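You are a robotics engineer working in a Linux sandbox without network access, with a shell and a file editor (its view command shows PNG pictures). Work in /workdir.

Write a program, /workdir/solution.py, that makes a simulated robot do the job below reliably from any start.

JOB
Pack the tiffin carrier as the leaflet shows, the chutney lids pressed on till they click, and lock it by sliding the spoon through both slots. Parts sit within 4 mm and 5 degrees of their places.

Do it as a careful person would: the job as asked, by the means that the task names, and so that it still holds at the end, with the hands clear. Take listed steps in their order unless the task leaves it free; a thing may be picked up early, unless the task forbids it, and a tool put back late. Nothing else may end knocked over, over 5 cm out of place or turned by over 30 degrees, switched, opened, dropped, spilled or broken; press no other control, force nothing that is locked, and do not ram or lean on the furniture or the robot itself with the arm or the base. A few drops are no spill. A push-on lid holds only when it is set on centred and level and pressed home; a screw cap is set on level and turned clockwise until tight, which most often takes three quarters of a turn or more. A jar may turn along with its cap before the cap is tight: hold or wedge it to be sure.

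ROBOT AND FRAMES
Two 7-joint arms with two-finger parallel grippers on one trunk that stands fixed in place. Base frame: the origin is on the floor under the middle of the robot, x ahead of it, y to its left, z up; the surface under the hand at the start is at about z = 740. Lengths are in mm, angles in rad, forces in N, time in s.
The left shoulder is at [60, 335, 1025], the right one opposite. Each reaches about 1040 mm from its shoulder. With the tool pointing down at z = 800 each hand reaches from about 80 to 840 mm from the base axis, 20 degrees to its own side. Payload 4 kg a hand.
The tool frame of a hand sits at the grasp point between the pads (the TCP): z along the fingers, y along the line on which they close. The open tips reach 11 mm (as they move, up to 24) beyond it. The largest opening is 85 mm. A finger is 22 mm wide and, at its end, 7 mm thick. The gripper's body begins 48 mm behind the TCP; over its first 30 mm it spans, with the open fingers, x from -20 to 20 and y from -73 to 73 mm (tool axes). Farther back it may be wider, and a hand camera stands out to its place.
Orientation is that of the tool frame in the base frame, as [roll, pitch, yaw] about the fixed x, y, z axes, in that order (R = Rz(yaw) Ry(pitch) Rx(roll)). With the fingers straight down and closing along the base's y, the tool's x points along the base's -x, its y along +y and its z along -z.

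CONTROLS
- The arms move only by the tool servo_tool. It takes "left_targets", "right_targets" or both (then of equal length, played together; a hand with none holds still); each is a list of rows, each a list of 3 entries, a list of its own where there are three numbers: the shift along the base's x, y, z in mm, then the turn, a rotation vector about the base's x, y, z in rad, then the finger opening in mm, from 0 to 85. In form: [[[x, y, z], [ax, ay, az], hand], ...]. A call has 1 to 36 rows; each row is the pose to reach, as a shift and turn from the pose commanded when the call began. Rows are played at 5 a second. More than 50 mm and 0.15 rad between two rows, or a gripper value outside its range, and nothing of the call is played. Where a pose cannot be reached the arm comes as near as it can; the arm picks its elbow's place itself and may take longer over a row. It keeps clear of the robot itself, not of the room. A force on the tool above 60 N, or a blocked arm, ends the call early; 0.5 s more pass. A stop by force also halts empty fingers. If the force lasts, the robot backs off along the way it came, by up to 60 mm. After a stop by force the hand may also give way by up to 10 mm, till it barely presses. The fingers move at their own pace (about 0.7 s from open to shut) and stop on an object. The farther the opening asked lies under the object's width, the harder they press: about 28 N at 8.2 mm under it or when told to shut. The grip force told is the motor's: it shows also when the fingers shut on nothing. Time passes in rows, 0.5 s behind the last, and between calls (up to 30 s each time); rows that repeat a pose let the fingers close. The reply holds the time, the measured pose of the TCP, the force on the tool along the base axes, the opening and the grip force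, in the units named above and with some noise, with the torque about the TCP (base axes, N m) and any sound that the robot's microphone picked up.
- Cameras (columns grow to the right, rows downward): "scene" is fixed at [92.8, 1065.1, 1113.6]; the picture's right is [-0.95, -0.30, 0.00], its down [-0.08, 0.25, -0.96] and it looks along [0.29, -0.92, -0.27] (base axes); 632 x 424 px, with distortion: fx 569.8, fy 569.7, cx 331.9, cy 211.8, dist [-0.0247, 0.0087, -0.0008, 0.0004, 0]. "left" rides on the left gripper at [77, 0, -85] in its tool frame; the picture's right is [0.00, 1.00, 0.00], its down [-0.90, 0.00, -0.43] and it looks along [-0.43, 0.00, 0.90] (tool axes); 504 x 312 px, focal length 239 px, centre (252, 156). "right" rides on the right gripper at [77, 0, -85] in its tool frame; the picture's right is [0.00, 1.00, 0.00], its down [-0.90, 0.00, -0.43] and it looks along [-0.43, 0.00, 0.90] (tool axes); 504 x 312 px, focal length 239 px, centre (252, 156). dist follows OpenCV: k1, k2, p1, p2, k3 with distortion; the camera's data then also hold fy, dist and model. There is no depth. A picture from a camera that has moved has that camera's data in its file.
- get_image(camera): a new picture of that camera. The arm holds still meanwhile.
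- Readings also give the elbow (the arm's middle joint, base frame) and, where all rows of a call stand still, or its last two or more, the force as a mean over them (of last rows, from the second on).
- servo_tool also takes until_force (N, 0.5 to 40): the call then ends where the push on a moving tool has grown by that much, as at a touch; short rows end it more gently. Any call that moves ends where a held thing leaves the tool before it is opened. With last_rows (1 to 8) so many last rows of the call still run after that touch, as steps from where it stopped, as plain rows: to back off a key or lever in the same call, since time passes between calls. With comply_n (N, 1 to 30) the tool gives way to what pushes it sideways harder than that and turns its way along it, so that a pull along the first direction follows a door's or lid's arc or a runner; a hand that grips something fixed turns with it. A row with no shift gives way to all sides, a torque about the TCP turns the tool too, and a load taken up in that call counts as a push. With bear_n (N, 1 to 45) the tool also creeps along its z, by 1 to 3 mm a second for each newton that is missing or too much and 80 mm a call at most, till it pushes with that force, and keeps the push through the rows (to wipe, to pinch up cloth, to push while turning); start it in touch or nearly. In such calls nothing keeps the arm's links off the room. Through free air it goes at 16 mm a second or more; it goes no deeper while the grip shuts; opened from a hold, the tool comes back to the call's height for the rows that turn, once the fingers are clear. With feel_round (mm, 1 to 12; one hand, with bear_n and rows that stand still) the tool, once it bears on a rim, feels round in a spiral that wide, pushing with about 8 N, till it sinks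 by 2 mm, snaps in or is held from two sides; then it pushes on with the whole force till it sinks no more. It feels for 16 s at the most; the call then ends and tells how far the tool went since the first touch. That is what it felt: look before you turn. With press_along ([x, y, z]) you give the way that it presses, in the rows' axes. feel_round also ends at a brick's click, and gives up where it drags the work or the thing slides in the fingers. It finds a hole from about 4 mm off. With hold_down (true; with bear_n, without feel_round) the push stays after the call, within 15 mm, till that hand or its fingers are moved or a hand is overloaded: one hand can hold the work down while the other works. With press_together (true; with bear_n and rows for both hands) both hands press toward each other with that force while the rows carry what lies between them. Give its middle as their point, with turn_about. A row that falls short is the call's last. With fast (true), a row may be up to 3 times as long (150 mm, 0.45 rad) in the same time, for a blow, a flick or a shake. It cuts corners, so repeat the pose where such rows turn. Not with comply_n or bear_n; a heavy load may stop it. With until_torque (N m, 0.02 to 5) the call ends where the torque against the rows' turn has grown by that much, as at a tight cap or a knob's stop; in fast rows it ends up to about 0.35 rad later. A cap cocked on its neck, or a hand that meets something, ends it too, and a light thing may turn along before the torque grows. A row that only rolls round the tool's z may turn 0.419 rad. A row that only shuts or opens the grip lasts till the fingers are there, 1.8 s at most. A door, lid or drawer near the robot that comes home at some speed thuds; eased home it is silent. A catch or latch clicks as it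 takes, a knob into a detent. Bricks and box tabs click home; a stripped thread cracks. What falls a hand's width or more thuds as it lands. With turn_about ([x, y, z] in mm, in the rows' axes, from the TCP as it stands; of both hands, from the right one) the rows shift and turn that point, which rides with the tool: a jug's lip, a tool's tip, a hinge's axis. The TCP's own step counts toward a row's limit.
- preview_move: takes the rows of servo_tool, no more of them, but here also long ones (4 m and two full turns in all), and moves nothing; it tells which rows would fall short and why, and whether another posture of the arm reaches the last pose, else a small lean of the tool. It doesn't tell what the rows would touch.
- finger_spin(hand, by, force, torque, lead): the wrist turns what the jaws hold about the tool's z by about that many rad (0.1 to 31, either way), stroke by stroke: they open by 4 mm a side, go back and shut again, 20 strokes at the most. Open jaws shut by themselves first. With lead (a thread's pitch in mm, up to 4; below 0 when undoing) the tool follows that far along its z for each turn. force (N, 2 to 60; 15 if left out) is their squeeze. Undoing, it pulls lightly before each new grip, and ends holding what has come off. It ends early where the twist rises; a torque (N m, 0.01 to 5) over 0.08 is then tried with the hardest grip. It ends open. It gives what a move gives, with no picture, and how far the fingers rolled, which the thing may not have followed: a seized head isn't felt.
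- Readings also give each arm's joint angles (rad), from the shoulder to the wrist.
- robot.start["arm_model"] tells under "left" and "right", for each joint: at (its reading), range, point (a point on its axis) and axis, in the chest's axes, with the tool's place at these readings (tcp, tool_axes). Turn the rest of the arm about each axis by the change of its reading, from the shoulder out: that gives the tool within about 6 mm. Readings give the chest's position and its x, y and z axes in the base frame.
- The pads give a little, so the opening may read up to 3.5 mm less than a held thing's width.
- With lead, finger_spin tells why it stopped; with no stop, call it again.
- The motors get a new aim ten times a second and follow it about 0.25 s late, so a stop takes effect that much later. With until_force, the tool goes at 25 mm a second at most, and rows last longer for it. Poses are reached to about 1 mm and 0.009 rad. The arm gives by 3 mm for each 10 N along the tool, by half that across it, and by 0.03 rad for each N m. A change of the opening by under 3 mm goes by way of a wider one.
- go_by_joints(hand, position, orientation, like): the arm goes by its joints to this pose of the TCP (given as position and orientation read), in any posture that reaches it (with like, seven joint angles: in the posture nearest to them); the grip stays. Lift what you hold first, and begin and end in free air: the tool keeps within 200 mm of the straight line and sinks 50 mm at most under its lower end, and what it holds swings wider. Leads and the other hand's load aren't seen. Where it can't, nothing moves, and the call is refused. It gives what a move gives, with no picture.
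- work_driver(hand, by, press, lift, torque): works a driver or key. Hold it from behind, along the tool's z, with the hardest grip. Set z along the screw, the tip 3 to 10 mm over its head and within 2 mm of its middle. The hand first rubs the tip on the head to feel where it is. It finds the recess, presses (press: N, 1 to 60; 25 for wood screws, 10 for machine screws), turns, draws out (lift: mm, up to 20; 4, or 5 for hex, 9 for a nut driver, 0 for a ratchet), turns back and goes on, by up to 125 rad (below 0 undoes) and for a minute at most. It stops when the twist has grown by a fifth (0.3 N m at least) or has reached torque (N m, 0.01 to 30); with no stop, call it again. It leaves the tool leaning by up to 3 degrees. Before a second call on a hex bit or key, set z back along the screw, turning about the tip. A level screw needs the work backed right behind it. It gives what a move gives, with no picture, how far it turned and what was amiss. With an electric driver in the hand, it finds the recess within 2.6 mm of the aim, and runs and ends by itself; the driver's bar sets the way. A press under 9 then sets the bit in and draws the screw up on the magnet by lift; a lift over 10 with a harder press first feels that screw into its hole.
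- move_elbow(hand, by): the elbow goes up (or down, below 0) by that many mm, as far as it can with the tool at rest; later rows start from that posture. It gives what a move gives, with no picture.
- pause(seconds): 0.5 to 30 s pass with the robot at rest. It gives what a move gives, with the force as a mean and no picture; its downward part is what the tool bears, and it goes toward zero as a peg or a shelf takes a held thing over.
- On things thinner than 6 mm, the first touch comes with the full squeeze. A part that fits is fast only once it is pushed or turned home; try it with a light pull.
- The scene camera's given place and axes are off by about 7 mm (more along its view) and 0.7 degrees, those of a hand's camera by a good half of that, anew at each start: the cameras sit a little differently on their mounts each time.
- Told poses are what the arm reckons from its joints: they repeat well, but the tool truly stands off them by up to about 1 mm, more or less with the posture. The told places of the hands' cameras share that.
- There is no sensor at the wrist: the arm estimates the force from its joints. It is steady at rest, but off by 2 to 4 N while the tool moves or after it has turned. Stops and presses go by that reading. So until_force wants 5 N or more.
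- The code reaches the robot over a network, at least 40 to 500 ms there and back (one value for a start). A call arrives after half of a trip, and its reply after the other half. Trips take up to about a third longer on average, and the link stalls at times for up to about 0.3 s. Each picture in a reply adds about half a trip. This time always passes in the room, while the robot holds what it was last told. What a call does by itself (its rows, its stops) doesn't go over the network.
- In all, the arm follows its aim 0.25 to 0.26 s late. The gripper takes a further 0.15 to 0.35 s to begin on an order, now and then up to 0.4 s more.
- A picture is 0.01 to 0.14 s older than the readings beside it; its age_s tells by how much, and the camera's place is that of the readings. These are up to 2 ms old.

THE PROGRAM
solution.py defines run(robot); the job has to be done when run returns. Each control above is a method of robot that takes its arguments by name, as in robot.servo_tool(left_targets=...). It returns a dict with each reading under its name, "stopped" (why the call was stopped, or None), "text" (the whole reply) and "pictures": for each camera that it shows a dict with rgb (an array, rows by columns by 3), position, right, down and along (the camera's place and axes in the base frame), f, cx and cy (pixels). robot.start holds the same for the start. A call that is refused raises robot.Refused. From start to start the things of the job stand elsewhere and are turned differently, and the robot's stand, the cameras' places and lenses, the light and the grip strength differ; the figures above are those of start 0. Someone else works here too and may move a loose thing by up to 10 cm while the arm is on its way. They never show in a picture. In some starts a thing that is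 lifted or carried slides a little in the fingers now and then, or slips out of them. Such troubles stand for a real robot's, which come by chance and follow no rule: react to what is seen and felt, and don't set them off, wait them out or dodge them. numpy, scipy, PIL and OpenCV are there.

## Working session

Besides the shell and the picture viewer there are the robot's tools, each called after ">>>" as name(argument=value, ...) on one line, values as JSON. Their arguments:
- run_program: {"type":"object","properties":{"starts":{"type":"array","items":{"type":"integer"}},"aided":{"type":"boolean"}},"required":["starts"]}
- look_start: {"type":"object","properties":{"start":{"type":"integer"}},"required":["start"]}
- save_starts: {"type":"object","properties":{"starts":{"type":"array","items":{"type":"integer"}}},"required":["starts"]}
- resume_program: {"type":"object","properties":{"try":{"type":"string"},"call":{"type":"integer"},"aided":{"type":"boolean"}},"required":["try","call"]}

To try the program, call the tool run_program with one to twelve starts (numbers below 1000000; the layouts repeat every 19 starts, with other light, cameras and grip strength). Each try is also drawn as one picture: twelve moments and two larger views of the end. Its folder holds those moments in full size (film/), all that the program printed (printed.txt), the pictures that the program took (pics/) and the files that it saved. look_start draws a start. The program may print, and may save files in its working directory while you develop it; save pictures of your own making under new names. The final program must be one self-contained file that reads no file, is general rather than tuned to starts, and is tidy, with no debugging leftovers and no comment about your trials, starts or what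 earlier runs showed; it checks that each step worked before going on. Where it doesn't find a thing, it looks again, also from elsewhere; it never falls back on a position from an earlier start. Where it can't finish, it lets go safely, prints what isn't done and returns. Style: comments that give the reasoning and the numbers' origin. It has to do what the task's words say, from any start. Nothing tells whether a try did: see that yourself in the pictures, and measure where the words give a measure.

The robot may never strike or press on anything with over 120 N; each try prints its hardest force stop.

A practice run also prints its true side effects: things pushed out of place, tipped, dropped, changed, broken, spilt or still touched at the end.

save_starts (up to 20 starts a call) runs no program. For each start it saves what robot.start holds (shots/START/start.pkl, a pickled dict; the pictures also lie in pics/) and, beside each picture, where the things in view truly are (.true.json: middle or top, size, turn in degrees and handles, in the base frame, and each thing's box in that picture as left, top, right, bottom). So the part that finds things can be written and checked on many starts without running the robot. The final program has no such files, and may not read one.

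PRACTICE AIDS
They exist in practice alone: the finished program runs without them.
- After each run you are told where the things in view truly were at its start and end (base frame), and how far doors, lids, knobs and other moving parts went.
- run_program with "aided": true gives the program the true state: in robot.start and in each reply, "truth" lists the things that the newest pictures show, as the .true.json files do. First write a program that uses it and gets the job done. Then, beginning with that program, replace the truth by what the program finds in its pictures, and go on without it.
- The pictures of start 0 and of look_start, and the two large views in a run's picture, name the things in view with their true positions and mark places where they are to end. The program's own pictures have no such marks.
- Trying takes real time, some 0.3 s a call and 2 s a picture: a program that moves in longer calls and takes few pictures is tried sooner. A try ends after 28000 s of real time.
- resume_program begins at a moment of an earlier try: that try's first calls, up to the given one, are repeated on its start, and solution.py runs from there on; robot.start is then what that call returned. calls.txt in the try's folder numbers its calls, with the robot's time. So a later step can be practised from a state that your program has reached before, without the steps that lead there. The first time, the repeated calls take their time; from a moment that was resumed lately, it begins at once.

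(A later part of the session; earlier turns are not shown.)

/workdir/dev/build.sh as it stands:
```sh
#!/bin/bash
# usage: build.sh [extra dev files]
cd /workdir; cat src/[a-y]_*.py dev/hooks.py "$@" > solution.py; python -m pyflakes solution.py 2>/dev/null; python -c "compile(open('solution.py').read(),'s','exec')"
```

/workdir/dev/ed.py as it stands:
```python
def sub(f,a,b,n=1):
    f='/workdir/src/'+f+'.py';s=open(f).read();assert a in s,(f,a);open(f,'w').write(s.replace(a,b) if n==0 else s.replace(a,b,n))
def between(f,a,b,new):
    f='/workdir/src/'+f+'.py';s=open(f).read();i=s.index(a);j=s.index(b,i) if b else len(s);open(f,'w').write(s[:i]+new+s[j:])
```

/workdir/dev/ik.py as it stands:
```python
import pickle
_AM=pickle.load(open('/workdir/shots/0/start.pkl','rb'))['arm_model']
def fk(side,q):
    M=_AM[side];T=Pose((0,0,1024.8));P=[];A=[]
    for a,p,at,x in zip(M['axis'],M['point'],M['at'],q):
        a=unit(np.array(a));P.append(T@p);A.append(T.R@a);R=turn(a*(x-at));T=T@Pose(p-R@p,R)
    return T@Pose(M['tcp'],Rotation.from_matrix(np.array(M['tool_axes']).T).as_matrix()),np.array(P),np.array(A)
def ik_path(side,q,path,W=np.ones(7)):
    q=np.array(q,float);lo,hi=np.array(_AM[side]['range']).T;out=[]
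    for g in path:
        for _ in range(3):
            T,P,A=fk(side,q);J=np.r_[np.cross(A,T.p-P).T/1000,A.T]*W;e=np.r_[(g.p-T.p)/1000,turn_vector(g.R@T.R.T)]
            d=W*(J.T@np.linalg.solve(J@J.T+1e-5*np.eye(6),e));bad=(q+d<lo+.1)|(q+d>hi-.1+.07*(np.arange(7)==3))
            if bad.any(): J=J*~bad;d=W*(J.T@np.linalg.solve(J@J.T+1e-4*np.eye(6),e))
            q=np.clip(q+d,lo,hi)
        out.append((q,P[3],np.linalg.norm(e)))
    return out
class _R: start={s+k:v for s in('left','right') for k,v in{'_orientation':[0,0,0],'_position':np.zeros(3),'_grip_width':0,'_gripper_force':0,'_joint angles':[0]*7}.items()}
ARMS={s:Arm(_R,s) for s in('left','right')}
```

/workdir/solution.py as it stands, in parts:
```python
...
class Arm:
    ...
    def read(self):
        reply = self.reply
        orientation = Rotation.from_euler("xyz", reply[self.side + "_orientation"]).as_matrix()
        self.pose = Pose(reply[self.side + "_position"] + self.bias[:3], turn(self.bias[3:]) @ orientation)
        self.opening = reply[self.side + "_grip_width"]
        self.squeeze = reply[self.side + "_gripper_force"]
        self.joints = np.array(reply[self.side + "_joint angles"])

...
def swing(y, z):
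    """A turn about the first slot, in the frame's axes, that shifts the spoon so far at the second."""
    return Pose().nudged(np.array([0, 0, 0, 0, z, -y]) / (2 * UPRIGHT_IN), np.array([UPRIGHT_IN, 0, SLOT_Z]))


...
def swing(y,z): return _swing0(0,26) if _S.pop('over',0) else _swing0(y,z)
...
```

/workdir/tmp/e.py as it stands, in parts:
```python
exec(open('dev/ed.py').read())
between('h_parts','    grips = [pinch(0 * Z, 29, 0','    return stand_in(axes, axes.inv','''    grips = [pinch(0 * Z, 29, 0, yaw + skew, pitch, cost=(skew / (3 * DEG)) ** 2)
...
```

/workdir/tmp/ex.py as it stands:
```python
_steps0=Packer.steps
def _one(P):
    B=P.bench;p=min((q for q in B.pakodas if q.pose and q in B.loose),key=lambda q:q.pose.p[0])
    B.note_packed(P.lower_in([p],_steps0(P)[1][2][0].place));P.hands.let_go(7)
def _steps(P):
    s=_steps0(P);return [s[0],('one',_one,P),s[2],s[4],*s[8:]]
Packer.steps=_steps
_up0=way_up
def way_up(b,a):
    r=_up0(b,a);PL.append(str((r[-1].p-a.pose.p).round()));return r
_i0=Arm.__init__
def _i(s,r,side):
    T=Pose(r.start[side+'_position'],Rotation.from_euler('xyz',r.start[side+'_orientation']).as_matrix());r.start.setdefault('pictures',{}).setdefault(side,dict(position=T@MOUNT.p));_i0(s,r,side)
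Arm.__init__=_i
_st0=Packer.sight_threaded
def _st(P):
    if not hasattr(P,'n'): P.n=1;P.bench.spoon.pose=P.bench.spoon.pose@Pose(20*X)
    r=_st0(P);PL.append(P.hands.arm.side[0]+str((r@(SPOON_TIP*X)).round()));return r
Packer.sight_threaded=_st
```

```bash
cd /workdir && sed -i "5a FR.start['pictures']={s:dict(position=[77,0,85]) for s in('left','right')}" dev/t13.py && (EXTRA=tmp/ex.py OMP_NUM_THREADS=1 timeout 100 python dev/mock.py 0 2 | tail -12) ; dev/build.sh dev/x12.py; cat src/l_job.py
```

```text
# ---------------------------------------------------------------- the job

MOST_OFF, MOST_ASKEW = 4.0, 5 * DEG  # what the job allows


class Berth:
    """A place in a tin (in the tin's axes), the like parts that may go there, and the one that is there now."""

    def __init__(self, parts, place):
        self.parts, self.place = parts, place
        self.part = None
        self.misses = []  # what each look since it was last touched showed: x, y, yaw and the edges' gap
        self.nudges = 0


class Packer:
    def __init__(self, robot):
        self.troubles = (Trouble, robot.Refused)
        self.bench = Bench()
        self.hands = Hands(robot, self.bench)

    def look_at_stack(self):
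        view = self.hands.look_down(self.bench.frame.pose @ (UPRIGHT_TOP * Z), 140)
        self.bench.note_stack(view)
        return view

    def ways_in(self, part, grips, place):
        """For each arm, the ways to put a part at this place on the stack's top."""
        top = self.bench.top
        finger_floor = top.pose.p[2] + top.finger_floor
        return {arm: ways_to_put(arm, part, grips, [top.pose @ place], self.bench.obstacles(part), finger_floor)
                for arm in self.hands.arms}

    def fetch(self, parts, place):
        """Take the handiest of like parts so that it can be put at this place.
        Returns it, and where to let go of it in the axes of the stack's top."""
        hands, bench = self.hands, self.bench
        seen = [part for part in parts if part in bench.loose and part.pose]
        if not seen:
            raise Trouble(f"no {parts[0].name} is to be seen")
        puts = self.ways_in(seen[0], seen[0].grips, place)
        part = min(seen, key=lambda part: best_transfer(part, part.pose, puts, bench.obstacles(part)).cost)
        for tries in range(6):
            hands.inspect(part)
            if is_toppled(part.pose):
                hands.stand_up(part)
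                continue
            plan, direct = plan_move(bench, part, puts)
            hemmed_in = room_to_take(bench, part, plan) < 3 / (1 + tries)
            if hemmed_in and part in (*bench.pakodas, *bench.caps.values()) and hands.drag_clear(part):
                continue
            if plan.cost == np.inf:
                break
            hands.take(part, plan)
            if direct:
                return part, bench.top.pose.inv @ plan.goal
            hands.set_down(plan.goal)
            part.pose = bench.resting(part, part.pose)
        raise Trouble(f"no grip on the {part.name} serves")

    def stack(self, part):
        """Set a tin or the lid into the frame, its lugs astride the uprights."""
        def hand_at(height, aside=0.0):
            return bench.frame.pose @ Pose((0, aside, height)) @ arm.held.inv

        hands, bench = self.hands, self.bench
        if part in bench.packed:
            return
        rise = FRAME_FLOOR if bench.top is bench.frame else STACK_PITCH
        seat = bench.top.pose.p[2] + rise - TABLE
        self.fetch([part], Pose(rise * Z))
        arm = hands.arm
        hands.look_past_load(hand_at(UPRIGHT_TOP + 30))
        # A tin's foot could catch on an upright's top or slot. So it comes down beside them and
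        # goes in sideways, its foot below the slots and its lugs still above the tops.
        aside = 0 if part is bench.cover else min((-40, 40), key=lambda aside: (
            not arm.reaches(hand_at(UPRIGHT_TOP, aside)), -clearance(hand_at(178, aside), 10, bench.fixed, 60)))
        arm.move(hand_at(UPRIGHT_TOP + 30, aside))
        hands.check_load()
        arm.move(hand_at(178 if aside else UPRIGHT_TOP + 6, aside), 60)
        arm.settle()
        if aside:
            hands.check_load()
            if arm.feel_to(hand_at(178)) > 3:
                raise Trouble(f"the {part.name} does not go in between the uprights")
        try:
            hands.lower(lambda: hand_at(seat - 4), 9, [bench.frame.pose.R @ shift for shift in shifts_round(2.0)])
            hands.check_load()
            there = arm.pose @ arm.held
            if abs(there.p[2] - TABLE - seat) > 4.5 or there.tilt > 4 * DEG:
                raise Trouble(f"the {part.name} is not down on its seat")
        except Slipped as trouble:  # the uprights guide it to its seat
            print(trouble)
        arm.load = None
        bench.note_packed(part)
        bench.top, part.pose = part, bench.frame.pose @ Pose(seat * Z)
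        hands.let_go(12)

    def lower_in(self, parts, seat):
        """Bring one of like parts down to this place in the uppermost tin, and return it."""
        def hand_there():
            bounce = pakoda_bounce(arm.held) if part in bench.pakodas else Pose()
            hand = bench.top.pose @ place.at_height(seat.p[2]) @ bounce.inv @ arm.held.inv
            return bench.over_dividers(hand, arm.opening)

        hands, bench = self.hands, self.bench
        part, place = self.fetch(parts, seat)
        arm = hands.arm
        hands.travel(hand_there() + HOVER * Z, descend=False)
        bench.note_stack(hands.check_load())
        arm.move(hand_there().at_height(arm.pose.p[2]))
        arm.move(hand_there() + HOVER * Z, 70)
        bench.note_stack(hands.check_load(), 4)
        arm.move(hand_there() + (HOVER - 5) * Z)
        hands.lower(hand_there, 4, shifts_round(2.5))
        return part

    def take_stock(self, berths, view):
        """See which berths of the uppermost tin are filled, and how."""
        bench = self.bench
        view = view.through(bench.top.pose @ ring(TIN_BORE, TIN_HEIGHT)[:, 0])
        for berth in berths:
            # A part that is missing on the table may have slipped into its berth.
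            part = berth.part or next((part for part in berth.parts if not part.pose), None)
            if not part:
                continue
            place = bench.top.pose @ berth.place
            guess, sweep = (Pose.flat(place.p, part.pose.yaw), 0.0) if berth.part else (place, np.pi)
            pose, score = part.sight([view], guess, 14, sweep)
            if score > 0.25 and part.colouring(view, pose) > 0.15:
                if not berth.part:
                    bench.note_packed(part)
                berth.part, part.pose = part, Pose(pose.p, pose.R if sweep else guess.R)
            elif berth.part:
                bench.note_lost(part)
                berth.part = None
                raise Trouble(f"a {part.name} is not in its place")

    def measure(self, berths):
        """See how the parts sit in a full tin, and return the views. One close look errs by about
        1 mm and 2 degrees, so four are averaged."""
        bench, views = self.bench, []
        for x, y in ((-20, 8), (0, -3), (20, 8), (0, 22)):
            views.append(self.hands.look_into(bench.top, x, y))
            bench.note_stack(views[-1])
            self.take_stock(berths, views[-1])
            for berth in berths:
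                part, place = berth.part, bench.top.pose @ berth.place
                pose, gap = part.sight_shaded(views[-1], part.pose)
                miss = place.inv @ pose
                berth.misses.append([*miss.p[:2], miss.yaw, gap])
                *shift, yaw, _ = np.median(berth.misses, axis=0)
                part.pose = place @ Pose.flat([*shift, 0], yaw)
        return views

    def has_toppled(self, berth, views):
        if berth.part not in self.bench.pakodas or np.median(berth.misses, axis=0)[3] < UPRIGHT_GAP:
            return False
        return toppling(views, berth.part.pose @ PAKODA_MIDDLE, 1.2) is not None

    def true_up(self, berth):
        """Nudge a part that sits off its place; returns whether it did. The limits leave room for
        the error of seeing, but a pot's ring gives it 2.4 mm of play, and a part that is hard to
        turn is given more leeway. Turning also shifts it, so the last two of ten nudges only shift."""
        hands, bench, part = self.hands, self.bench, berth.part
        *shift, yaw = np.median(berth.misses, axis=0)[:3] * [1, 1, part.turns != ROUND]
        off, askew = np.hypot(*shift), abs(yaw) > (3 + berth.nudges / 5) * DEG and berth.nudges < 8
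        if off < (3.2 if part.turns == ROUND else 2.2) and not askew:
            return False
        if berth.nudges >= 10:
            plan = NO_PLAN
        elif part in bench.pakodas:  # dragged, it follows about half of the fingers' turn
            twist = np.clip(-1.5 * yaw, -0.4, 0.4) * askew
            plan = plan_drag_toward(hands.arms, part, bench.top.pose @ berth.place.p, twist, bench.obstacles(part))
        else:
            plan = best_transfer(part, part.pose, self.ways_in(part, part.nudges, berth.place), bench.obstacles(part))
        if plan.cost < np.inf:
            berth.misses, berth.nudges = [], berth.nudges + 1
            hands.nudge(part, plan)
        elif off > MOST_OFF or abs(yaw) > MOST_ASKEW:
            print(f"Not done: a {part.name} stays {off:.1f} mm and {abs(yaw) / DEG:.0f} degrees off its place")
        return plan.cost < np.inf

    def fill(self, berths):
        """Fill the uppermost tin, going by what is seen in it, and then set right what is off."""
        self.take_stock(berths, self.look_at_stack())
        while True:
            for berth in berths:
                if not berth.part:
                    berth.part, berth.misses, berth.nudges = self.lower_in(berth.parts, berth.place), [], 0
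                    self.bench.note_packed(berth.part)
                    self.hands.let_go(7)
                    self.take_stock(berths, self.look_at_stack())
            views = self.measure(berths)
            if not [berth for berth in berths if self.true_up(berth)]:
                break
        if any(self.has_toppled(berth, views) for berth in berths):
            print("Not done: a pakoda seems to lie toppled between the dividers, where the fingers can't grip it")

    def press_till_click(self):
        """Press, harder step by step, till a snap is heard; then ease off."""
        arm = self.hands.arm
        for force in (10, 18, 26):
            arm.servo([arm.pose] * 10, bear_n=force)
            clicked = "snap" in arm.sounds or "click" in arm.sounds
            if clicked:
                break
        arm.servo([arm.pose] * 10, bear_n=3)
        return clicked

    def close_pot(self, colour):
        """Set a pot's lid on and press it home; if it doesn't click, try it a little to the side."""
        hands, bench = self.hands, self.bench
        cap, pot = bench.caps[colour], bench.pots[colour]
        if cap in bench.packed:
            return
        for arm in hands.arms:
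            arm.sounds = ""
        self.lower_in([cap], Pose(bench.top.pose.inv @ pot.pose.p + CAP_SEAT * Z))
        arm = hands.arm
        first, shifts = arm.pose, shifts_round(2.0)
        while not self.press_till_click():
            if not shifts:
                raise Trouble(f"the {cap.name} did not click")
            there = first + shifts.pop()
            arm.follow([arm.pose, arm.pose + 10 * Z, there + 10 * Z], 30)
            arm.feel_to(there)
        bench.note_packed(cap)
        hands.let_go(7)

    def lock(self):
        """One hand slides the spoon through the slots while the other watches from the side."""
        hands, bench = self.hands, self.bench
        self.look_at_stack()
        if bench.spoon in bench.packed:
            return
        self.fetch([bench.spoon], spoon_at(STATIONS[0]) + (TABLE - bench.top.pose.p[2]) * Z)
        arm = hands.arm
        hands.look_past_load(bench.frame.pose @ spoon_at(-UPRIGHT_OUT) @ arm.held.inv + 70 * Z)
        hands.travel(bench.frame.pose @ spoon_at(STATIONS[0]) @ arm.held.inv + 60 * Z)
        threader = Threader(hands)
        try:
            threader.post_watch()
            threader.thread()
        finally:
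            hands.park(threader.watcher)

    def sight_threaded(self):
        """The spoon's pose in the frame's axes as it rests in the first slot. It takes two looks,
        since from above a tip that lies on the second upright looks like one in its slot."""
        hands, bench = self.hands, self.bench
        spoon, frame = bench.spoon, bench.frame
        point = frame.pose @ (20, 0, UPRIGHT_TOP)
        beside = hands.look_at(point, [(abs(x) / 25 + z / 30, point + frame.pose.R @ (x, y, z))
                                       for x in (-60, 0, 60) for y in (-130, 130) for z in (170, 240)])
        stack_then = bench.note_stack(beside) * Z + frame.pose.p
        above = hands.look_down(point, 200)
        rise = bench.note_stack(above)
        carrier = frame.pose + rise * Z
        beside.camera += carrier.p - stack_then  # it may be the other arm's
        along = (carrier.inv @ spoon.pose.p - FIRST_SILL) * X
        guesses = [carrier @ Pose.flat(FIRST_SILL, 0, dip * DEG) @ Pose(along) for dip in range(-2, 17, 2)]
        guess = max((search_edges([beside, above], spoon.model, guess, 30, 2, angles(6, 1)) for guess in guesses),
                    key=score_of)[0]
        spoon.pose, score = spoon.refine([beside, above], guess, [4, 4, 1, 0.001, 0.03, 0.03])
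        if score < spoon.least_score:
            raise Trouble("the spoon is not to be seen in the slots")
        return carrier.inv @ spoon.pose

    def push_home(self):
        """Take the spoon by its bowl and slide it the rest of the way. If its tip has missed the
        second slot, draw it back and aim anew. A miss swings it in the fingers, so each try
        begins with a new look and grip."""
        def hand_at(tip, aim=Pose()):
            return frame.pose @ aim @ spoon_at(tip).at_height(FIRST_SILL[2]) @ grip

        hands, frame = self.hands, self.bench.frame
        grips = [pinch(BOWL_X * X, BOWL_WIDTH, 10, yaw).hand for yaw in (0, np.pi)]
        aims = itertools.cycle(swing(y, z) for y, z in ((0, 2), (0, 5), (0, -1), (3, 2), (-3, 2), (0, -4), (0, 8)))
        before, behind = 6 - UPRIGHT_IN, -8 - UPRIGHT_OUT
        for _ in range(12):
            seen = self.sight_threaded()
            tip, *miss = seen @ (SPOON_TIP * X) - SLOT_Z * Z
            through = tip < -UPRIGHT_OUT and np.hypot(*miss) < 12  # to pass the upright, it must miss by 18
            if through and abs(TIP_HOME - tip) < 1.5:
                return
            arm, grip = min(itertools.product(hands.arms, grips), key=lambda choice: (
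                not choice[0].reaches(frame.pose @ seen @ choice[1]), choice[0] is not hands.arm))
            hand = hand_at(tip) if through else frame.pose @ seen @ grip
            hands.use(arm)
            hands.travel(hand + HOVER * Z)
            arm.set_grip(BOWL_WIDTH + 14)
            arm.feel_to(hand)
            arm.close_on(BOWL_WIDTH, 14)
            if through:
                arm.feel_to(hand_at(TIP_HOME))
            else:
                aim = next(aims)
                arm.feel_to(frame.pose @ seen @ (grip + (before - tip) * X))
                arm.feel_to(hand_at(before, aim))
                if arm.feel_to(hand_at(behind, aim)) > 4:
                    arm.feel_to(hand_at(before, aim))
            self.bench.spoon.pose = arm.pose @ grip.inv
            hands.let_go(14)
        raise Trouble("the spoon does not go home")

    def attempt(self, step, *arguments):
        """Do a step. After trouble, look at the whole table anew and go on from what is there;
        give up when it comes six times with no part packed in between."""
        failures = Counter()
        while True:
            try:
                if failures:
                    self.hands.get_clear()
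                if failures or not self.bench.frame.pose:
                    self.hands.survey((0, 25, -25)[sum(failures.values()) % 3])
                return step(*arguments)
            except self.troubles as trouble:
                print(trouble)
                failures[len(self.bench.packed)] += 1
                if max(failures.values()) == 6:
                    raise

    def steps(self):
        """The leaflet's steps as (words, method, arguments), with its places in the tins' axes."""
        bench = self.bench
        sectors = [Pose.flat(43 * level(angle) + TIN_FLOOR * Z, angle)
                   for angle in np.array([30, 150, 210, 330, 90, 270]) * DEG]
        nests = [Pose.flat((x, 0, TIN_FLOOR - bench.eggs[0].bottom), np.pi / 2) for x in (-25, 25)]
        rings = {"green": Pose((-32, 0, TIN_FLOOR)), "red": Pose((32, 0, TIN_FLOOR))}
        return [("red tin in the frame", self.stack, bench.tins["red"]),
                ("pakodas in it", self.fill, [Berth(bench.pakodas, place) for place in sectors]),
                ("yellow tin on it", self.stack, bench.tins["yellow"]),
                ("eggs in it", self.fill, [Berth(bench.eggs, place) for place in nests]),
                ("green tin on it", self.stack, bench.tins["green"]),
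                ("chutney pots in it", self.fill, [Berth([bench.pots[colour]], rings[colour]) for colour in rings]),
                ("lid on the green pot", self.close_pot, "green"),
                ("lid on the red pot", self.close_pot, "red"),
                ("tiffin lid on top", self.stack, bench.cover),
                ("spoon through the slots", self.lock),
                ("spoon pushed home", self.push_home)]

    def pack(self):
        steps = self.steps()
        try:
            while steps:
                self.attempt(*steps[0][1:])
                del steps[0]
        except self.troubles:
            print("Not done:", ", ".join(step[0] for step in steps))
        try:
            self.hands.retire()
        except self.troubles as trouble:
            print("The hands may not be clear:", trouble)


def run(robot):
    Packer(robot).pack()Traceback (most recent call last):
  File "/workdir/dev/mock.py", line 2, in <module>
    __name__='x';exec(open('/workdir/dev/t13.py').read());exec(open('/workdir/dev/ik.py').read())
                                                          ~~~~^^^^^^^^^^^^^^^^^^^^^^^^^^^^^^^^^^^
  File "<string>", line 19, in <module>
  File "/workdir/src/d_arm.py", line 60, in __init__
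    offset = (self.pose @ MOUNT).inv @ robot.start["pictures"][side]["position"]
                                       ~~~~~~~~~~~^^^^^^^^^^^^
KeyError: 'pictures'
```

```bash
cd /workdir && sed -n 12,20p dev/ik.py; grep -n "start" dev/mock.py | head
```

```text
            T,P,A=fk(side,q);J=np.r_[np.cross(A,T.p-P).T/1000,A.T]*W;e=np.r_[(g.p-T.p)/1000,turn_vector(g.R@T.R.T)]
            d=W*(J.T@np.linalg.solve(J@J.T+1e-5*np.eye(6),e));bad=(q+d<lo+.1)|(q+d>hi-.1+.07*(np.arange(7)==3))
            if bad.any(): J=J*~bad;d=W*(J.T@np.linalg.solve(J@J.T+1e-4*np.eye(6),e))
            q=np.clip(q+d,lo,hi)
        out.append((q,P[3],np.linalg.norm(e)))
    return out
class _R: start={s+k:v for s in('left','right') for k,v in{'_orientation':[0,0,0],'_position':np.zeros(3),'_grip_width':0,'_gripper_force':0,'_joint angles':[0]*7}.items()}
ARMS={s:Arm(_R,s) for s in('left','right')}
```

```bash
cd /workdir && sed -i "18a _R.start['pictures']={s:dict(position=[77,0,-85]) for s in('left','right')}" dev/ik.py && (EXTRA=tmp/ex.py OMP_NUM_THREADS=1 timeout 60 python dev/mock.py 0 2 | tail -12) ; dev/build.sh dev/x12.py
```

```text
0 sim 645 pics 56 low 1265 q7 2.75 redL2 [ 0.  0. 50.] pakL4* [ 65. -37.  50.] pakL24 [ 0.  0. 50.] yelL0 [ 0.  0. 50.] greL0 [ 0.  0. 50.] tifL0 [ 0.  0. 50.] spoR22 [ 0.  0. 50.] r[-61.  -0. 183.] r[-81.  -0. 182.] r[-92.  -0. 181.] (17s)
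  GAP 115 lower_in/fetch/inspect/look_down/look_at/look_from/travel
  GAP 112 lower_in/fetch/inspect/look_down/look_at/look_from/move
  GAP 112 lower_in/fetch/inspect/look_down/look_at/look_from/set_grip
  GAP 121 lower_in/fetch/take/hover/travel
2 sim 615 pics 56 low 1293 q7 2.75 redL2 [ 0.  0. 50.] pakL0* [75.  0. 50.] pakL24 [ 0.  0. 50.] yelL0 [ 0.  0. 50.] greL0 [ 0.  0. 50.] tifL0 [ 0.  0. 50.] spoR5 [ 0.  0. 50.] r[-60.   0. 183.] r[-81.  -0. 182.] r[-92.   0. 181.] (14s)
  GAP 149 thread/feel_to
  GAP 149 thread/set_grip
```

>>> run_program(starts=[1001,1002,1009,1011,1007,1000], aided=true)

```text
start 1001: the program ran to its end; ended at 678 s after 402 calls; force stops 0; side effects: none; picture: runs/029_start1001/film.png
truly, at the start (base frame, mm): tiffin frame middle [412.0, 180.0, 845.0], turned -91.0 degrees; red-banded tin middle [514.0, 372.0, 772.0], turned -88.0 degrees; yellow-banded tin middle [358.0, 537.0, 772.0], turned -88.0 degrees; green-banded tin middle [364.0, 367.0, 772.0], turned -88.0 degrees; fried pakoda middle [575.0, 154.0, 752.0], turned 171.0 degrees; fried pakoda middle [392.0, 24.0, 756.0], turned -19.0 degrees; fried pakoda middle [465.0, -198.0, 756.0], turned 46.0 degrees; fried pakoda middle [384.0, -356.0, 752.0], turned -35.0 degrees; fried pakoda middle [294.0, 103.0, 752.0], turned -136.0 degrees; fried pakoda middle [679.0, -181.0, 752.0], turned -161.0 degrees; hard-boiled egg middle [456.0, 32.0, 764.0], turned 100.0 degrees; hard-boiled egg middle [620.0, -295.0, 760.0], turned 17.0 degrees; mint chutney pot middle [273.0, -5.0, 756.0], turned 28.0 degrees; tomato chutney pot middle [392.0, -136.0, 760.0], turned 70.0 degrees; tiffin lid middle [508.0, 542.0, 755.0], turned -88.0 degrees; locking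 spoon middle [551.0, -93.0, 757.0], turned -90.0 degrees
truly, at the end (base frame, mm): tiffin frame middle [412.0, 180.0, 845.0], turned -91.0 degrees; red-banded tin middle [413.0, 181.0, 774.0], turned -91.0 degrees; yellow-banded tin middle [412.0, 179.0, 826.0], turned -91.0 degrees; green-banded tin middle [412.0, 178.0, 878.0], turned -91.0 degrees; fried pakoda middle [575.0, 154.0, 752.0], turned 171.0 degrees; fried pakoda middle [392.0, 24.0, 756.0], turned -19.0 degrees; fried pakoda middle [465.0, -198.0, 756.0], turned 46.0 degrees; fried pakoda middle [384.0, -356.0, 752.0], turned -35.0 degrees; fried pakoda middle [679.0, -181.0, 752.0], turned -161.0 degrees; hard-boiled egg middle [456.0, 32.0, 764.0], turned 100.0 degrees; hard-boiled egg middle [620.0, -295.0, 760.0], turned 17.0 degrees; mint chutney pot middle [273.0, -5.0, 756.0], turned 28.0 degrees; tomato chutney pot middle [392.0, -136.0, 760.0], turned 70.0 degrees; tiffin lid middle [413.0, 178.0, 913.0], turned -91.0 degrees; locking spoon middle [411.0, 159.0, 925.0], turned -90.0 degrees; green pot lid middle [485.0, -314.0, 745.0], turned -162.0 degrees
sim 677.5 real 1172 pics 71

start 1002: the program ran to its end; ended at 729 s after 435 calls; force stops 0; side effects: none; picture: runs/029_start1002/film.png
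truly, at the start (base frame, mm): tiffin frame middle [455.0, 216.0, 845.0], turned -87.0 degrees; red-banded tin middle [498.0, 410.0, 772.0], turned -90.0 degrees; yellow-banded tin middle [347.0, 580.0, 772.0], turned -90.0 degrees; green-banded tin middle [348.0, 410.0, 772.0], turned -90.0 degrees; fried pakoda middle [567.0, 269.0, 752.0], turned -87.0 degrees; fried pakoda middle [443.0, -263.0, 752.0], turned 173.0 degrees; fried pakoda middle [272.0, 29.0, 752.0], turned -140.0 degrees; fried pakoda middle [625.0, -105.0, 752.0], turned -100.0 degrees; fried pakoda middle [403.0, 7.0, 756.0], turned 178.0 degrees; fried pakoda middle [401.0, -142.0, 756.0], turned 102.0 degrees; hard-boiled egg middle [345.0, -142.0, 764.0], turned -90.0 degrees; hard-boiled egg middle [350.0, -258.0, 760.0], turned 130.0 degrees; mint chutney pot middle [317.0, 165.0, 756.0], turned 129.0 degrees; tomato chutney pot middle [407.0, -70.0, 760.0], turned 65.0 degrees; tiffin lid middle [497.0, 580.0, 755.0], turned -90.0 degrees; locking spoon middle [551.0, -44.0, 757.0], turned -90.0 degrees
truly, at the end (base frame, mm): tiffin frame middle [455.0, 217.0, 845.0], turned -86.0 degrees; red-banded tin middle [455.0, 216.0, 774.0], turned -85.0 degrees; yellow-banded tin middle [454.0, 217.0, 826.0], turned -85.0 degrees; green-banded tin middle [454.0, 216.0, 878.0], turned -85.0 degrees; fried pakoda middle [567.0, 269.0, 752.0], turned -87.0 degrees; fried pakoda middle [443.0, -263.0, 752.0], turned 173.0 degrees; fried pakoda middle [625.0, -105.0, 752.0], turned -100.0 degrees; fried pakoda middle [403.0, 7.0, 756.0], turned 178.0 degrees; fried pakoda middle [401.0, -142.0, 756.0], turned 102.0 degrees; hard-boiled egg middle [345.0, -142.0, 764.0], turned -90.0 degrees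; hard-boiled egg middle [350.0, -258.0, 760.0], turned 130.0 degrees; mint chutney pot middle [317.0, 165.0, 756.0], turned 129.0 degrees; tomato chutney pot middle [407.0, -70.0, 760.0], turned 65.0 degrees; tiffin lid middle [454.0, 216.0, 913.0], turned -85.0 degrees; locking spoon middle [456.0, 195.0, 925.0], turned -86.0 degrees; green pot lid middle [478.0, -165.0, 749.0], turned -101.0 degrees
sim 728.7 real 1271 pics 77

start 1009: the program ran to its end; ended at 813 s after 420 calls; force stops 0; side effects: none; picture: runs/029_start1009/film.png
truly, at the start (base frame, mm): tiffin frame middle [459.0, 270.0, 845.0], turned -90.0 degrees; red-banded tin middle [505.0, 463.0, 772.0], turned -89.0 degrees; yellow-banded tin middle [352.0, 631.0, 772.0], turned -89.0 degrees; green-banded tin middle [355.0, 461.0, 772.0], turned -89.0 degrees; fried pakoda middle [251.0, 144.0, 752.0], turned -54.0 degrees; fried pakoda middle [305.0, -199.0, 752.0], turned 94.0 degrees; fried pakoda middle [572.0, 281.0, 752.0], turned 157.0 degrees; fried pakoda middle [322.0, 324.0, 752.0], turned 113.0 degrees; fried pakoda middle [403.0, 57.0, 756.0], turned 178.0 degrees; fried pakoda middle [349.0, 7.0, 756.0], turned 155.0 degrees; hard-boiled egg middle [574.0, -172.0, 760.0], turned -166.0 degrees; hard-boiled egg middle [480.0, 43.0, 764.0], turned -137.0 degrees; mint chutney pot middle [273.0, 31.0, 756.0], turned -116.0 degrees; tomato chutney pot middle [308.0, 242.0, 756.0], turned 20.0 degrees; tiffin lid middle [502.0, 633.0, 755.0], turned -89.0 degrees; locking spoon middle [551.0, 6.0, 757.0], turned -90.0 degrees
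truly, at the end (base frame, mm): tiffin frame middle [459.0, 270.0, 845.0], turned -90.0 degrees; red-banded tin middle [459.0, 270.0, 774.0], turned -90.0 degrees; yellow-banded tin middle [458.0, 268.0, 826.0], turned -90.0 degrees; green-banded tin middle [458.0, 270.0, 878.0], turned -90.0 degrees; fried pakoda middle [305.0, -199.0, 752.0], turned 94.0 degrees; fried pakoda middle [572.0, 281.0, 752.0], turned 157.0 degrees; fried pakoda middle [322.0, 324.0, 752.0], turned 113.0 degrees; fried pakoda middle [403.0, 57.0, 756.0], turned 178.0 degrees; fried pakoda middle [349.0, 7.0, 756.0], turned 155.0 degrees; hard-boiled egg middle [574.0, -172.0, 760.0], turned -166.0 degrees; hard-boiled egg middle [480.0, 43.0, 764.0], turned -137.0 degrees; mint chutney pot middle [273.0, 31.0, 756.0], turned -116.0 degrees; tomato chutney pot middle [308.0, 242.0, 756.0], turned 20.0 degrees; tiffin lid middle [458.0, 269.0, 913.0], turned -89.0 degrees; locking spoon middle [458.0, 247.0, 925.0], turned -89.0 degrees; green pot lid middle [425.0, -185.0, 745.0], turned 99.0 degrees
sim 812.8 real 1356 pics 73

start 1011: the program ran to its end; ended at 819 s after 411 calls; force stops 0; side effects: none; picture: runs/029_start1011/film.png
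truly, at the start (base frame, mm): tiffin frame middle [420.0, 116.0, 845.0], turned -91.0 degrees; red-banded tin middle [470.0, 310.0, 772.0], turned -90.0 degrees; yellow-banded tin middle [319.0, 479.0, 772.0], turned -90.0 degrees; green-banded tin middle [320.0, 309.0, 772.0], turned -90.0 degrees; fried pakoda middle [223.0, 112.0, 752.0], turned 20.0 degrees; fried pakoda middle [369.0, -364.0, 752.0], turned -179.0 degrees; fried pakoda middle [235.0, 172.0, 752.0], turned 166.0 degrees; fried pakoda middle [541.0, 27.0, 752.0], turned -108.0 degrees; fried pakoda middle [280.0, 90.0, 752.0], turned -91.0 degrees; fried pakoda middle [578.0, -139.0, 752.0], turned -12.0 degrees; hard-boiled egg middle [229.0, -263.0, 760.0], turned -66.0 degrees; hard-boiled egg middle [445.0, -344.0, 760.0], turned -8.0 degrees; mint chutney pot middle [577.0, -214.0, 756.0], turned -55.0 degrees; tomato chutney pot middle [223.0, -107.0, 756.0], turned -163.0 degrees; tiffin lid middle [469.0, 480.0, 755.0], turned -90.0 degrees; locking spoon middle [501.0, -143.0, 757.0], turned -90.0 degrees
truly, at the end (base frame, mm): tiffin frame middle [421.0, 116.0, 845.0], turned -91.0 degrees; red-banded tin middle [421.0, 116.0, 774.0], turned -90.0 degrees; yellow-banded tin middle [421.0, 115.0, 826.0], turned -91.0 degrees; green-banded tin middle [421.0, 115.0, 878.0], turned -91.0 degrees; fried pakoda middle [369.0, -364.0, 752.0], turned -179.0 degrees; fried pakoda middle [235.0, 172.0, 752.0], turned 166.0 degrees; fried pakoda middle [541.0, 27.0, 752.0], turned -108.0 degrees; fried pakoda middle [280.0, 90.0, 752.0], turned -91.0 degrees; fried pakoda middle [578.0, -139.0, 752.0], turned -12.0 degrees; hard-boiled egg middle [229.0, -263.0, 760.0], turned -66.0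 degrees; hard-boiled egg middle [445.0, -344.0, 760.0], turned -8.0 degrees; mint chutney pot middle [577.0, -214.0, 756.0], turned -55.0 degrees; tomato chutney pot middle [223.0, -107.0, 756.0], turned -163.0 degrees; tiffin lid middle [420.0, 115.0, 913.0], turned -91.0 degrees; locking spoon middle [421.0, 95.0, 925.0], turned -91.0 degrees; green pot lid middle [438.0, -217.0, 749.0], turned -87.0 degrees
sim 818.5 real 1298 pics 71

start 1007: the program ran to its end; ended at 1263 s after 587 calls; force stops 0; side effects: none; picture: runs/029_start1007/film.png
truly, at the start (base frame, mm): tiffin frame middle [383.0, 121.0, 845.0], turned 9.0 degrees; red-banded tin middle [474.0, 320.0, 772.0], turned -90.0 degrees; yellow-banded tin middle [324.0, 490.0, 772.0], turned -90.0 degrees; green-banded tin middle [324.0, 320.0, 772.0], turned -90.0 degrees; fried pakoda middle [249.0, 191.0, 752.0], turned -59.0 degrees; fried pakoda middle [219.0, -120.0, 752.0], turned 81.0 degrees; fried pakoda middle [570.0, -154.0, 752.0], turned -3.0 degrees; fried pakoda middle [313.0, -73.0, 756.0], turned 120.0 degrees; fried pakoda middle [257.0, 85.0, 752.0], turned 91.0 degrees; fried pakoda middle [271.0, -16.0, 756.0], turned -101.0 degrees; hard-boiled egg middle [526.0, -372.0, 760.0], turned 33.0 degrees; hard-boiled egg middle [247.0, -362.0, 760.0], turned -73.0 degrees; mint chutney pot middle [433.0, -24.0, 760.0], turned -147.0 degrees; tomato chutney pot middle [437.0, -107.0, 760.0], turned -90.0 degrees; tiffin lid middle [474.0, 490.0, 755.0], turned -90.0 degrees; locking spoon middle [501.0, -144.0, 757.0], turned -90.0 degrees
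truly, at the end (base frame, mm): tiffin frame middle [384.0, 122.0, 845.0], turned 9.0 degrees; red-banded tin middle [384.0, 121.0, 774.0], turned -171.0 degrees; yellow-banded tin middle [385.0, 122.0, 826.0], turned -171.0 degrees; green-banded tin middle [383.0, 122.0, 878.0], turned -170.0 degrees; fried pakoda middle [249.0, 191.0, 752.0], turned -59.0 degrees; fried pakoda middle [570.0, -154.0, 752.0], turned -3.0 degrees; fried pakoda middle [313.0, -73.0, 756.0], turned 120.0 degrees; fried pakoda middle [257.0, 85.0, 752.0], turned 91.0 degrees; fried pakoda middle [271.0, -16.0, 756.0], turned -101.0 degrees; hard-boiled egg middle [526.0, -372.0, 760.0], turned 33.0 degrees; hard-boiled egg middle [247.0, -362.0, 760.0], turned -73.0 degrees; mint chutney pot middle [433.0, -24.0, 760.0], turned -147.0 degrees; tomato chutney pot middle [437.0, -107.0, 760.0], turned -90.0 degrees; tiffin lid middle [383.0, 122.0, 913.0], turned -171.0 degrees; locking spoon middle [364.0, 119.0, 925.0], turned -170.0 degrees; green pot lid middle [392.0, -349.0, 745.0], turned 120.0 degrees
sim 1263.0 real 1937 pics 87

start 1000: the program ran to its end; ended at 793 s after 443 calls; force stops 0; side effects: none; picture: runs/029_start1000/film.png
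truly, at the start (base frame, mm): tiffin frame middle [401.0, 154.0, 845.0], turned 0.0 degrees; red-banded tin middle [524.0, 370.0, 772.0], turned -90.0 degrees; yellow-banded tin middle [374.0, 540.0, 772.0], turned -90.0 degrees; green-banded tin middle [374.0, 370.0, 772.0], turned -90.0 degrees; fried pakoda middle [294.0, 210.0, 752.0], turned -78.0 degrees; fried pakoda middle [549.0, 132.0, 752.0], turned 106.0 degrees; fried pakoda middle [284.0, -245.0, 752.0], turned 102.0 degrees; fried pakoda middle [378.0, -45.0, 756.0], turned 138.0 degrees; fried pakoda middle [562.0, 213.0, 752.0], turned 22.0 degrees; fried pakoda middle [270.0, -169.0, 752.0], turned -11.0 degrees; hard-boiled egg middle [727.0, -189.0, 760.0], turned 81.0 degrees; hard-boiled egg middle [275.0, -58.0, 760.0], turned -40.0 degrees; mint chutney pot middle [466.0, -30.0, 760.0], turned -173.0 degrees; tomato chutney pot middle [392.0, -311.0, 756.0], turned -22.0 degrees; tiffin lid middle [524.0, 540.0, 755.0], turned -90.0 degrees; locking spoon middle [551.0, -94.0, 757.0], turned -90.0 degrees
truly, at the end (base frame, mm): tiffin frame middle [401.0, 154.0, 845.0], turned 0.0 degrees; red-banded tin middle [399.0, 154.0, 774.0], turned -180.0 degrees; yellow-banded tin middle [401.0, 154.0, 826.0], turned 179.0 degrees; green-banded tin middle [400.0, 154.0, 878.0], turned 179.0 degrees; fried pakoda middle [294.0, 210.0, 752.0], turned -78.0 degrees; fried pakoda middle [549.0, 132.0, 752.0], turned 106.0 degrees; fried pakoda middle [284.0, -245.0, 752.0], turned 102.0 degrees; fried pakoda middle [378.0, -45.0, 756.0], turned 138.0 degrees; fried pakoda middle [562.0, 213.0, 752.0], turned 22.0 degrees; hard-boiled egg middle [727.0, -189.0, 760.0], turned 81.0 degrees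; hard-boiled egg middle [275.0, -58.0, 760.0], turned -40.0 degrees; mint chutney pot middle [466.0, -30.0, 760.0], turned -173.0 degrees; tomato chutney pot middle [392.0, -311.0, 756.0], turned -22.0 degrees; tiffin lid middle [399.0, 153.0, 913.0], turned 179.0 degrees; locking spoon middle [381.0, 155.0, 925.0], turned -180.0 degrees; green pot lid middle [492.0, -203.0, 749.0], turned -90.0 degrees
the green tin slipped out of the fingers
sim 793.1 real 1370 pics 80
```

```bash
cd /workdir; for r in runs/029*; do echo == $r; grep -E "THREADED|OVER|PRINT|UP .*pakoda" $r/log.txt | cut -c1-200; done
```

```text
== runs/029_start1000
214s c101 UP pakoda [ 266.5 -167.   771.2] [50.  0. 50.]
327s c166 PRINT the green tin slipped out of the fingers
608s c340 OVER
628s c353 THREADED right tip [-63.3  -0.4  -6. ] dip -2.1 p [ 49.1  -0.2 187.7] true (array([49. ,  0.1, 80. ]), 1)
667s c375 THREADED right tip [-79.2   0.1  23. ] dip 9.1 p [ 31.9   0.  194.8] true (array([31. ,  0.1, 87. ]), 10)
706s c398 THREADED right tip [-80.8  -0.3  23.5] dip 8.9 p [ 30.3   0.1 195.6] true (array([30. ,  0.1, 87. ]), 10)
745s c419 THREADED right tip [-80.5  -2.5  -3. ] dip -0.8 p [ 31.9  -0.8 188. ] true (array([32. , -0.9, 80. ]), 0)
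778s c438 THREADED right tip [-92.3  -2.4  -1.5] dip -0.3 p [ 20.2  -0.7 188.5] true (array([20. , -0.9, 80. ]), 0)
== runs/029_start1001
221s c103 UP pakoda [301.1 108.3 769.4] [25.  43.3 50. ]
500s c300 OVER
519s c313 THREADED right tip [-64.7  -0.8  -6.2] dip -1.8 p [ 47.7   0.  186.8] true (array([49. , -0.1, 80. ]), 1)
555s c334 THREADED right tip [-78.6  -0.9  23. ] dip 9.6 p [ 32.4  -0.1 193.8] true (array([33. , -0.3, 87. ]), 10)
594s c356 THREADED right tip [-57.6   1.7  -4.2] dip -1.2 p [ 54.9   0.8 187.6] true (array([56.,  1., 80.]), 1)
630s c378 THREADED right tip [-81.7  -1.7  -2.1] dip -0.4 p [ 30.8  -0.9 188.1] true (array([32. , -0.5, 80. ]), 0)
663s c397 THREADED right tip [-91.7  -1.1  -2.5] dip -0.4 p [ 20.7  -0.9 187.8] true (array([21. , -0.8, 80. ]), 0)
== runs/029_start1002
224s c103 UP pakoda [274.2  31.8 771.5] [ 65.  -37.5  50. ]
563s c345 THREADED right tip [-62.8   1.9  -2.5] dip -1.2 p [ 49.7   0.2 189.4] true (array([50.2,  0.7, 80. ]), 1)
602s c367 THREADED right tip [-61.2  -0.5  -2.3] dip -1.1 p [ 51.3   0.2 189.3] true (array([53.1,  0.4, 80. ]), 1)
641s c390 THREADED right tip [-66.2  -1.   -5.4] dip -2.1 p [ 46.2  -1.7 188.3] true (array([48.9, -2.6, 80. ]), 1)
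678s c411 THREADED right tip [-81.1   1.   -3.7] dip -0.9 p [ 31.4   0.7 187.6] true (array([34.1, -0.5, 80. ]), 0)
712s c430 THREADED right tip [-92.5   1.6  -2.8] dip -0.6 p [ 20.    0.9 187.9] true (array([22. , -0.6, 80. ]), 0)
== runs/029_start1007
271s c102 UP pakoda [ 220.4 -121.3  770.3] [ 65.  -37.5  50. ]
321s c125 UP pakoda [ 346.9 -140.9  773.8] [ 0.  0. 50.]
727s c336 THREADED right tip [-63.4  -0.2  -7.1] dip -2.5 p [ 49.    0.9 187.4] true (array([49.8,  0.8, 80. ]), 1)
775s c359 THREADED right tip [-82.   -1.6  22.3] dip 8.8 p [ 29.2  -0.2 194.6] true (array([31.4, -0.1, 87. ]), 10)
825s c382 THREADED right tip [-66.1   1.   -7.4] dip -2.7 p [ 46.3   1.3 187.5] true (array([49.8,  0.9, 80. ]), 1)
873s c405 THREADED right tip [-64.8  -1.3  -6.8] dip -2.5 p [ 47.5   0.5 187.6] true (array([50.6,  0. , 80. ]), 1)
923s c428 THREADED right tip [-62.2   1.8  -6.1] dip -2.3 p [ 50.2   0.8 187.9] true (array([51.8,  0.7, 80. ]), 1)
970s c450 THREADED right tip [-56.3  -6.   -6.4] dip -2.4 p [ 56.   -1.7 187.8] true (array([57.4, -2.2, 80. ]), 1)
1018s c473 THREADED right tip [-64.5  -0.   -7.3] dip -2.6 p [ 47.9   1.1 187.3] true (array([48.8,  1.5, 80. ]), 1)
1065s c496 THREADED right tip [-79.7   2.1  22.7] dip 8.7 p [ 31.5   1.3 195.1] true (array([30.7,  2.2, 87. ]), 10)
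1112s c519 THREADED right tip [-66.   -1.5  -6.8] dip -2.4 p [ 46.4   0.4 187.5] true (array([46.5, -0.2, 80. ]), 1)
1159s c542 THREADED right tip [-79.6   0.1  22.8] dip 8.8 p [ 31.6   0.3 195. ] true (array([31.4,  0.1, 87. ]), 10)
1203s c563 THREADED right tip [-80.6  -2.5  -3.6] dip -0.9 p [ 31.9  -0.5 187.6] true (array([31.2, -0.9, 80. ]), 0)
1244s c582 THREADED right tip [-92.1  -2.2  -1.8] dip -0.3 p [ 20.4  -0.4 188.3] true (array([20.2, -0.1, 80. ]), 0)
== runs/029_start1009
248s c103 UP pakoda [253.1 145.  770.6] [75.  0. 50.]
283s c123 UP pakoda [416.6   2.4 773.5] [ 0.  0. 50.]
613s c318 OVER
634s c331 THREADED right tip [-64.5   2.2  -6. ] dip -1.8 p [ 47.9  -1.  187.1] true (array([50. , -1.1, 80. ]), 1)
675s c352 THREADED right tip [-78.7   1.1  23.9] dip 9.7 p [ 32.2   1.  194.5] true (array([32. , -0.1, 87. ]), 10)
719s c375 THREADED right tip [-55.1   0.8  -4.3] dip -1.2 p [ 57.4   0.1 187.6] true (array([59. ,  0.2, 80. ]), 1)
760s c396 THREADED right tip [-81.   -0.3  -2.4] dip -0.5 p [ 31.5   0.3 188. ] true (array([33. , -0.3, 80. ]), 0)
796s c415 THREADED right tip [-91.4  -0.8  -2.4] dip -0.7 p [ 21.1  -1.1 188.5] true (array([23. , -1.3, 80. ]), 0)
== runs/029_start1011
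248s c103 UP pakoda [214.  108.3 770. ] [ 65.  -37.5  50. ]
624s c319 THREADED right tip [-64.9   0.3  -4.8] dip -1.8 p [ 47.5  -0.7 188.2] true (array([48. , -0.3, 80. ]), 1)
671s c343 THREADED right tip [-82.8  -1.3  22.9] dip 9.1 p [ 28.3  -0.3 194.7] true (array([31. , -0.4, 87. ]), 10)
718s c366 THREADED right tip [-63.8  -3.6  -5.1] dip -1.8 p [ 48.7  -1.8 188. ] true (array([50. , -2.2, 80. ]), 1)
761s c387 THREADED right tip [-80.4   1.5  -2.2] dip -0.6 p [ 32.1   1.3 188.4] true (array([33. ,  0.5, 80. ]), 0)
801s c406 THREADED right tip [-93.7   2.5  -3. ] dip -1.1 p [ 18.8   1.4 188.6] true (array([21. ,  0.4, 80. ]), 0)
```

```bash
cd /workdir && python - <<'E'
exec(open('dev/ed.py').read())
sub('l_job','''        aims = itertools.cycle(swing(y, z) for y, z in ((0, 2), (0, 5), (0, -1), (3, 2), (-3, 2), (0, -4), (0, 8)))
''','''        # The aims lie low, since a tip that comes high rides up over the upright.
        aims = itertools.cycle(swing(y, z) for y, z in ((0, -1), (0, -2.5), (0, 0.5), (0, -1), (3, -1), (-3, -1)))
''')
E
cat src/*.py > solution.py; python -c "import solution"; awk 'length>120' solution.py; cp -r src tmp/src_030; grep -n "_log\|truth\|open(" solution.py
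```

```text
(no output)
```

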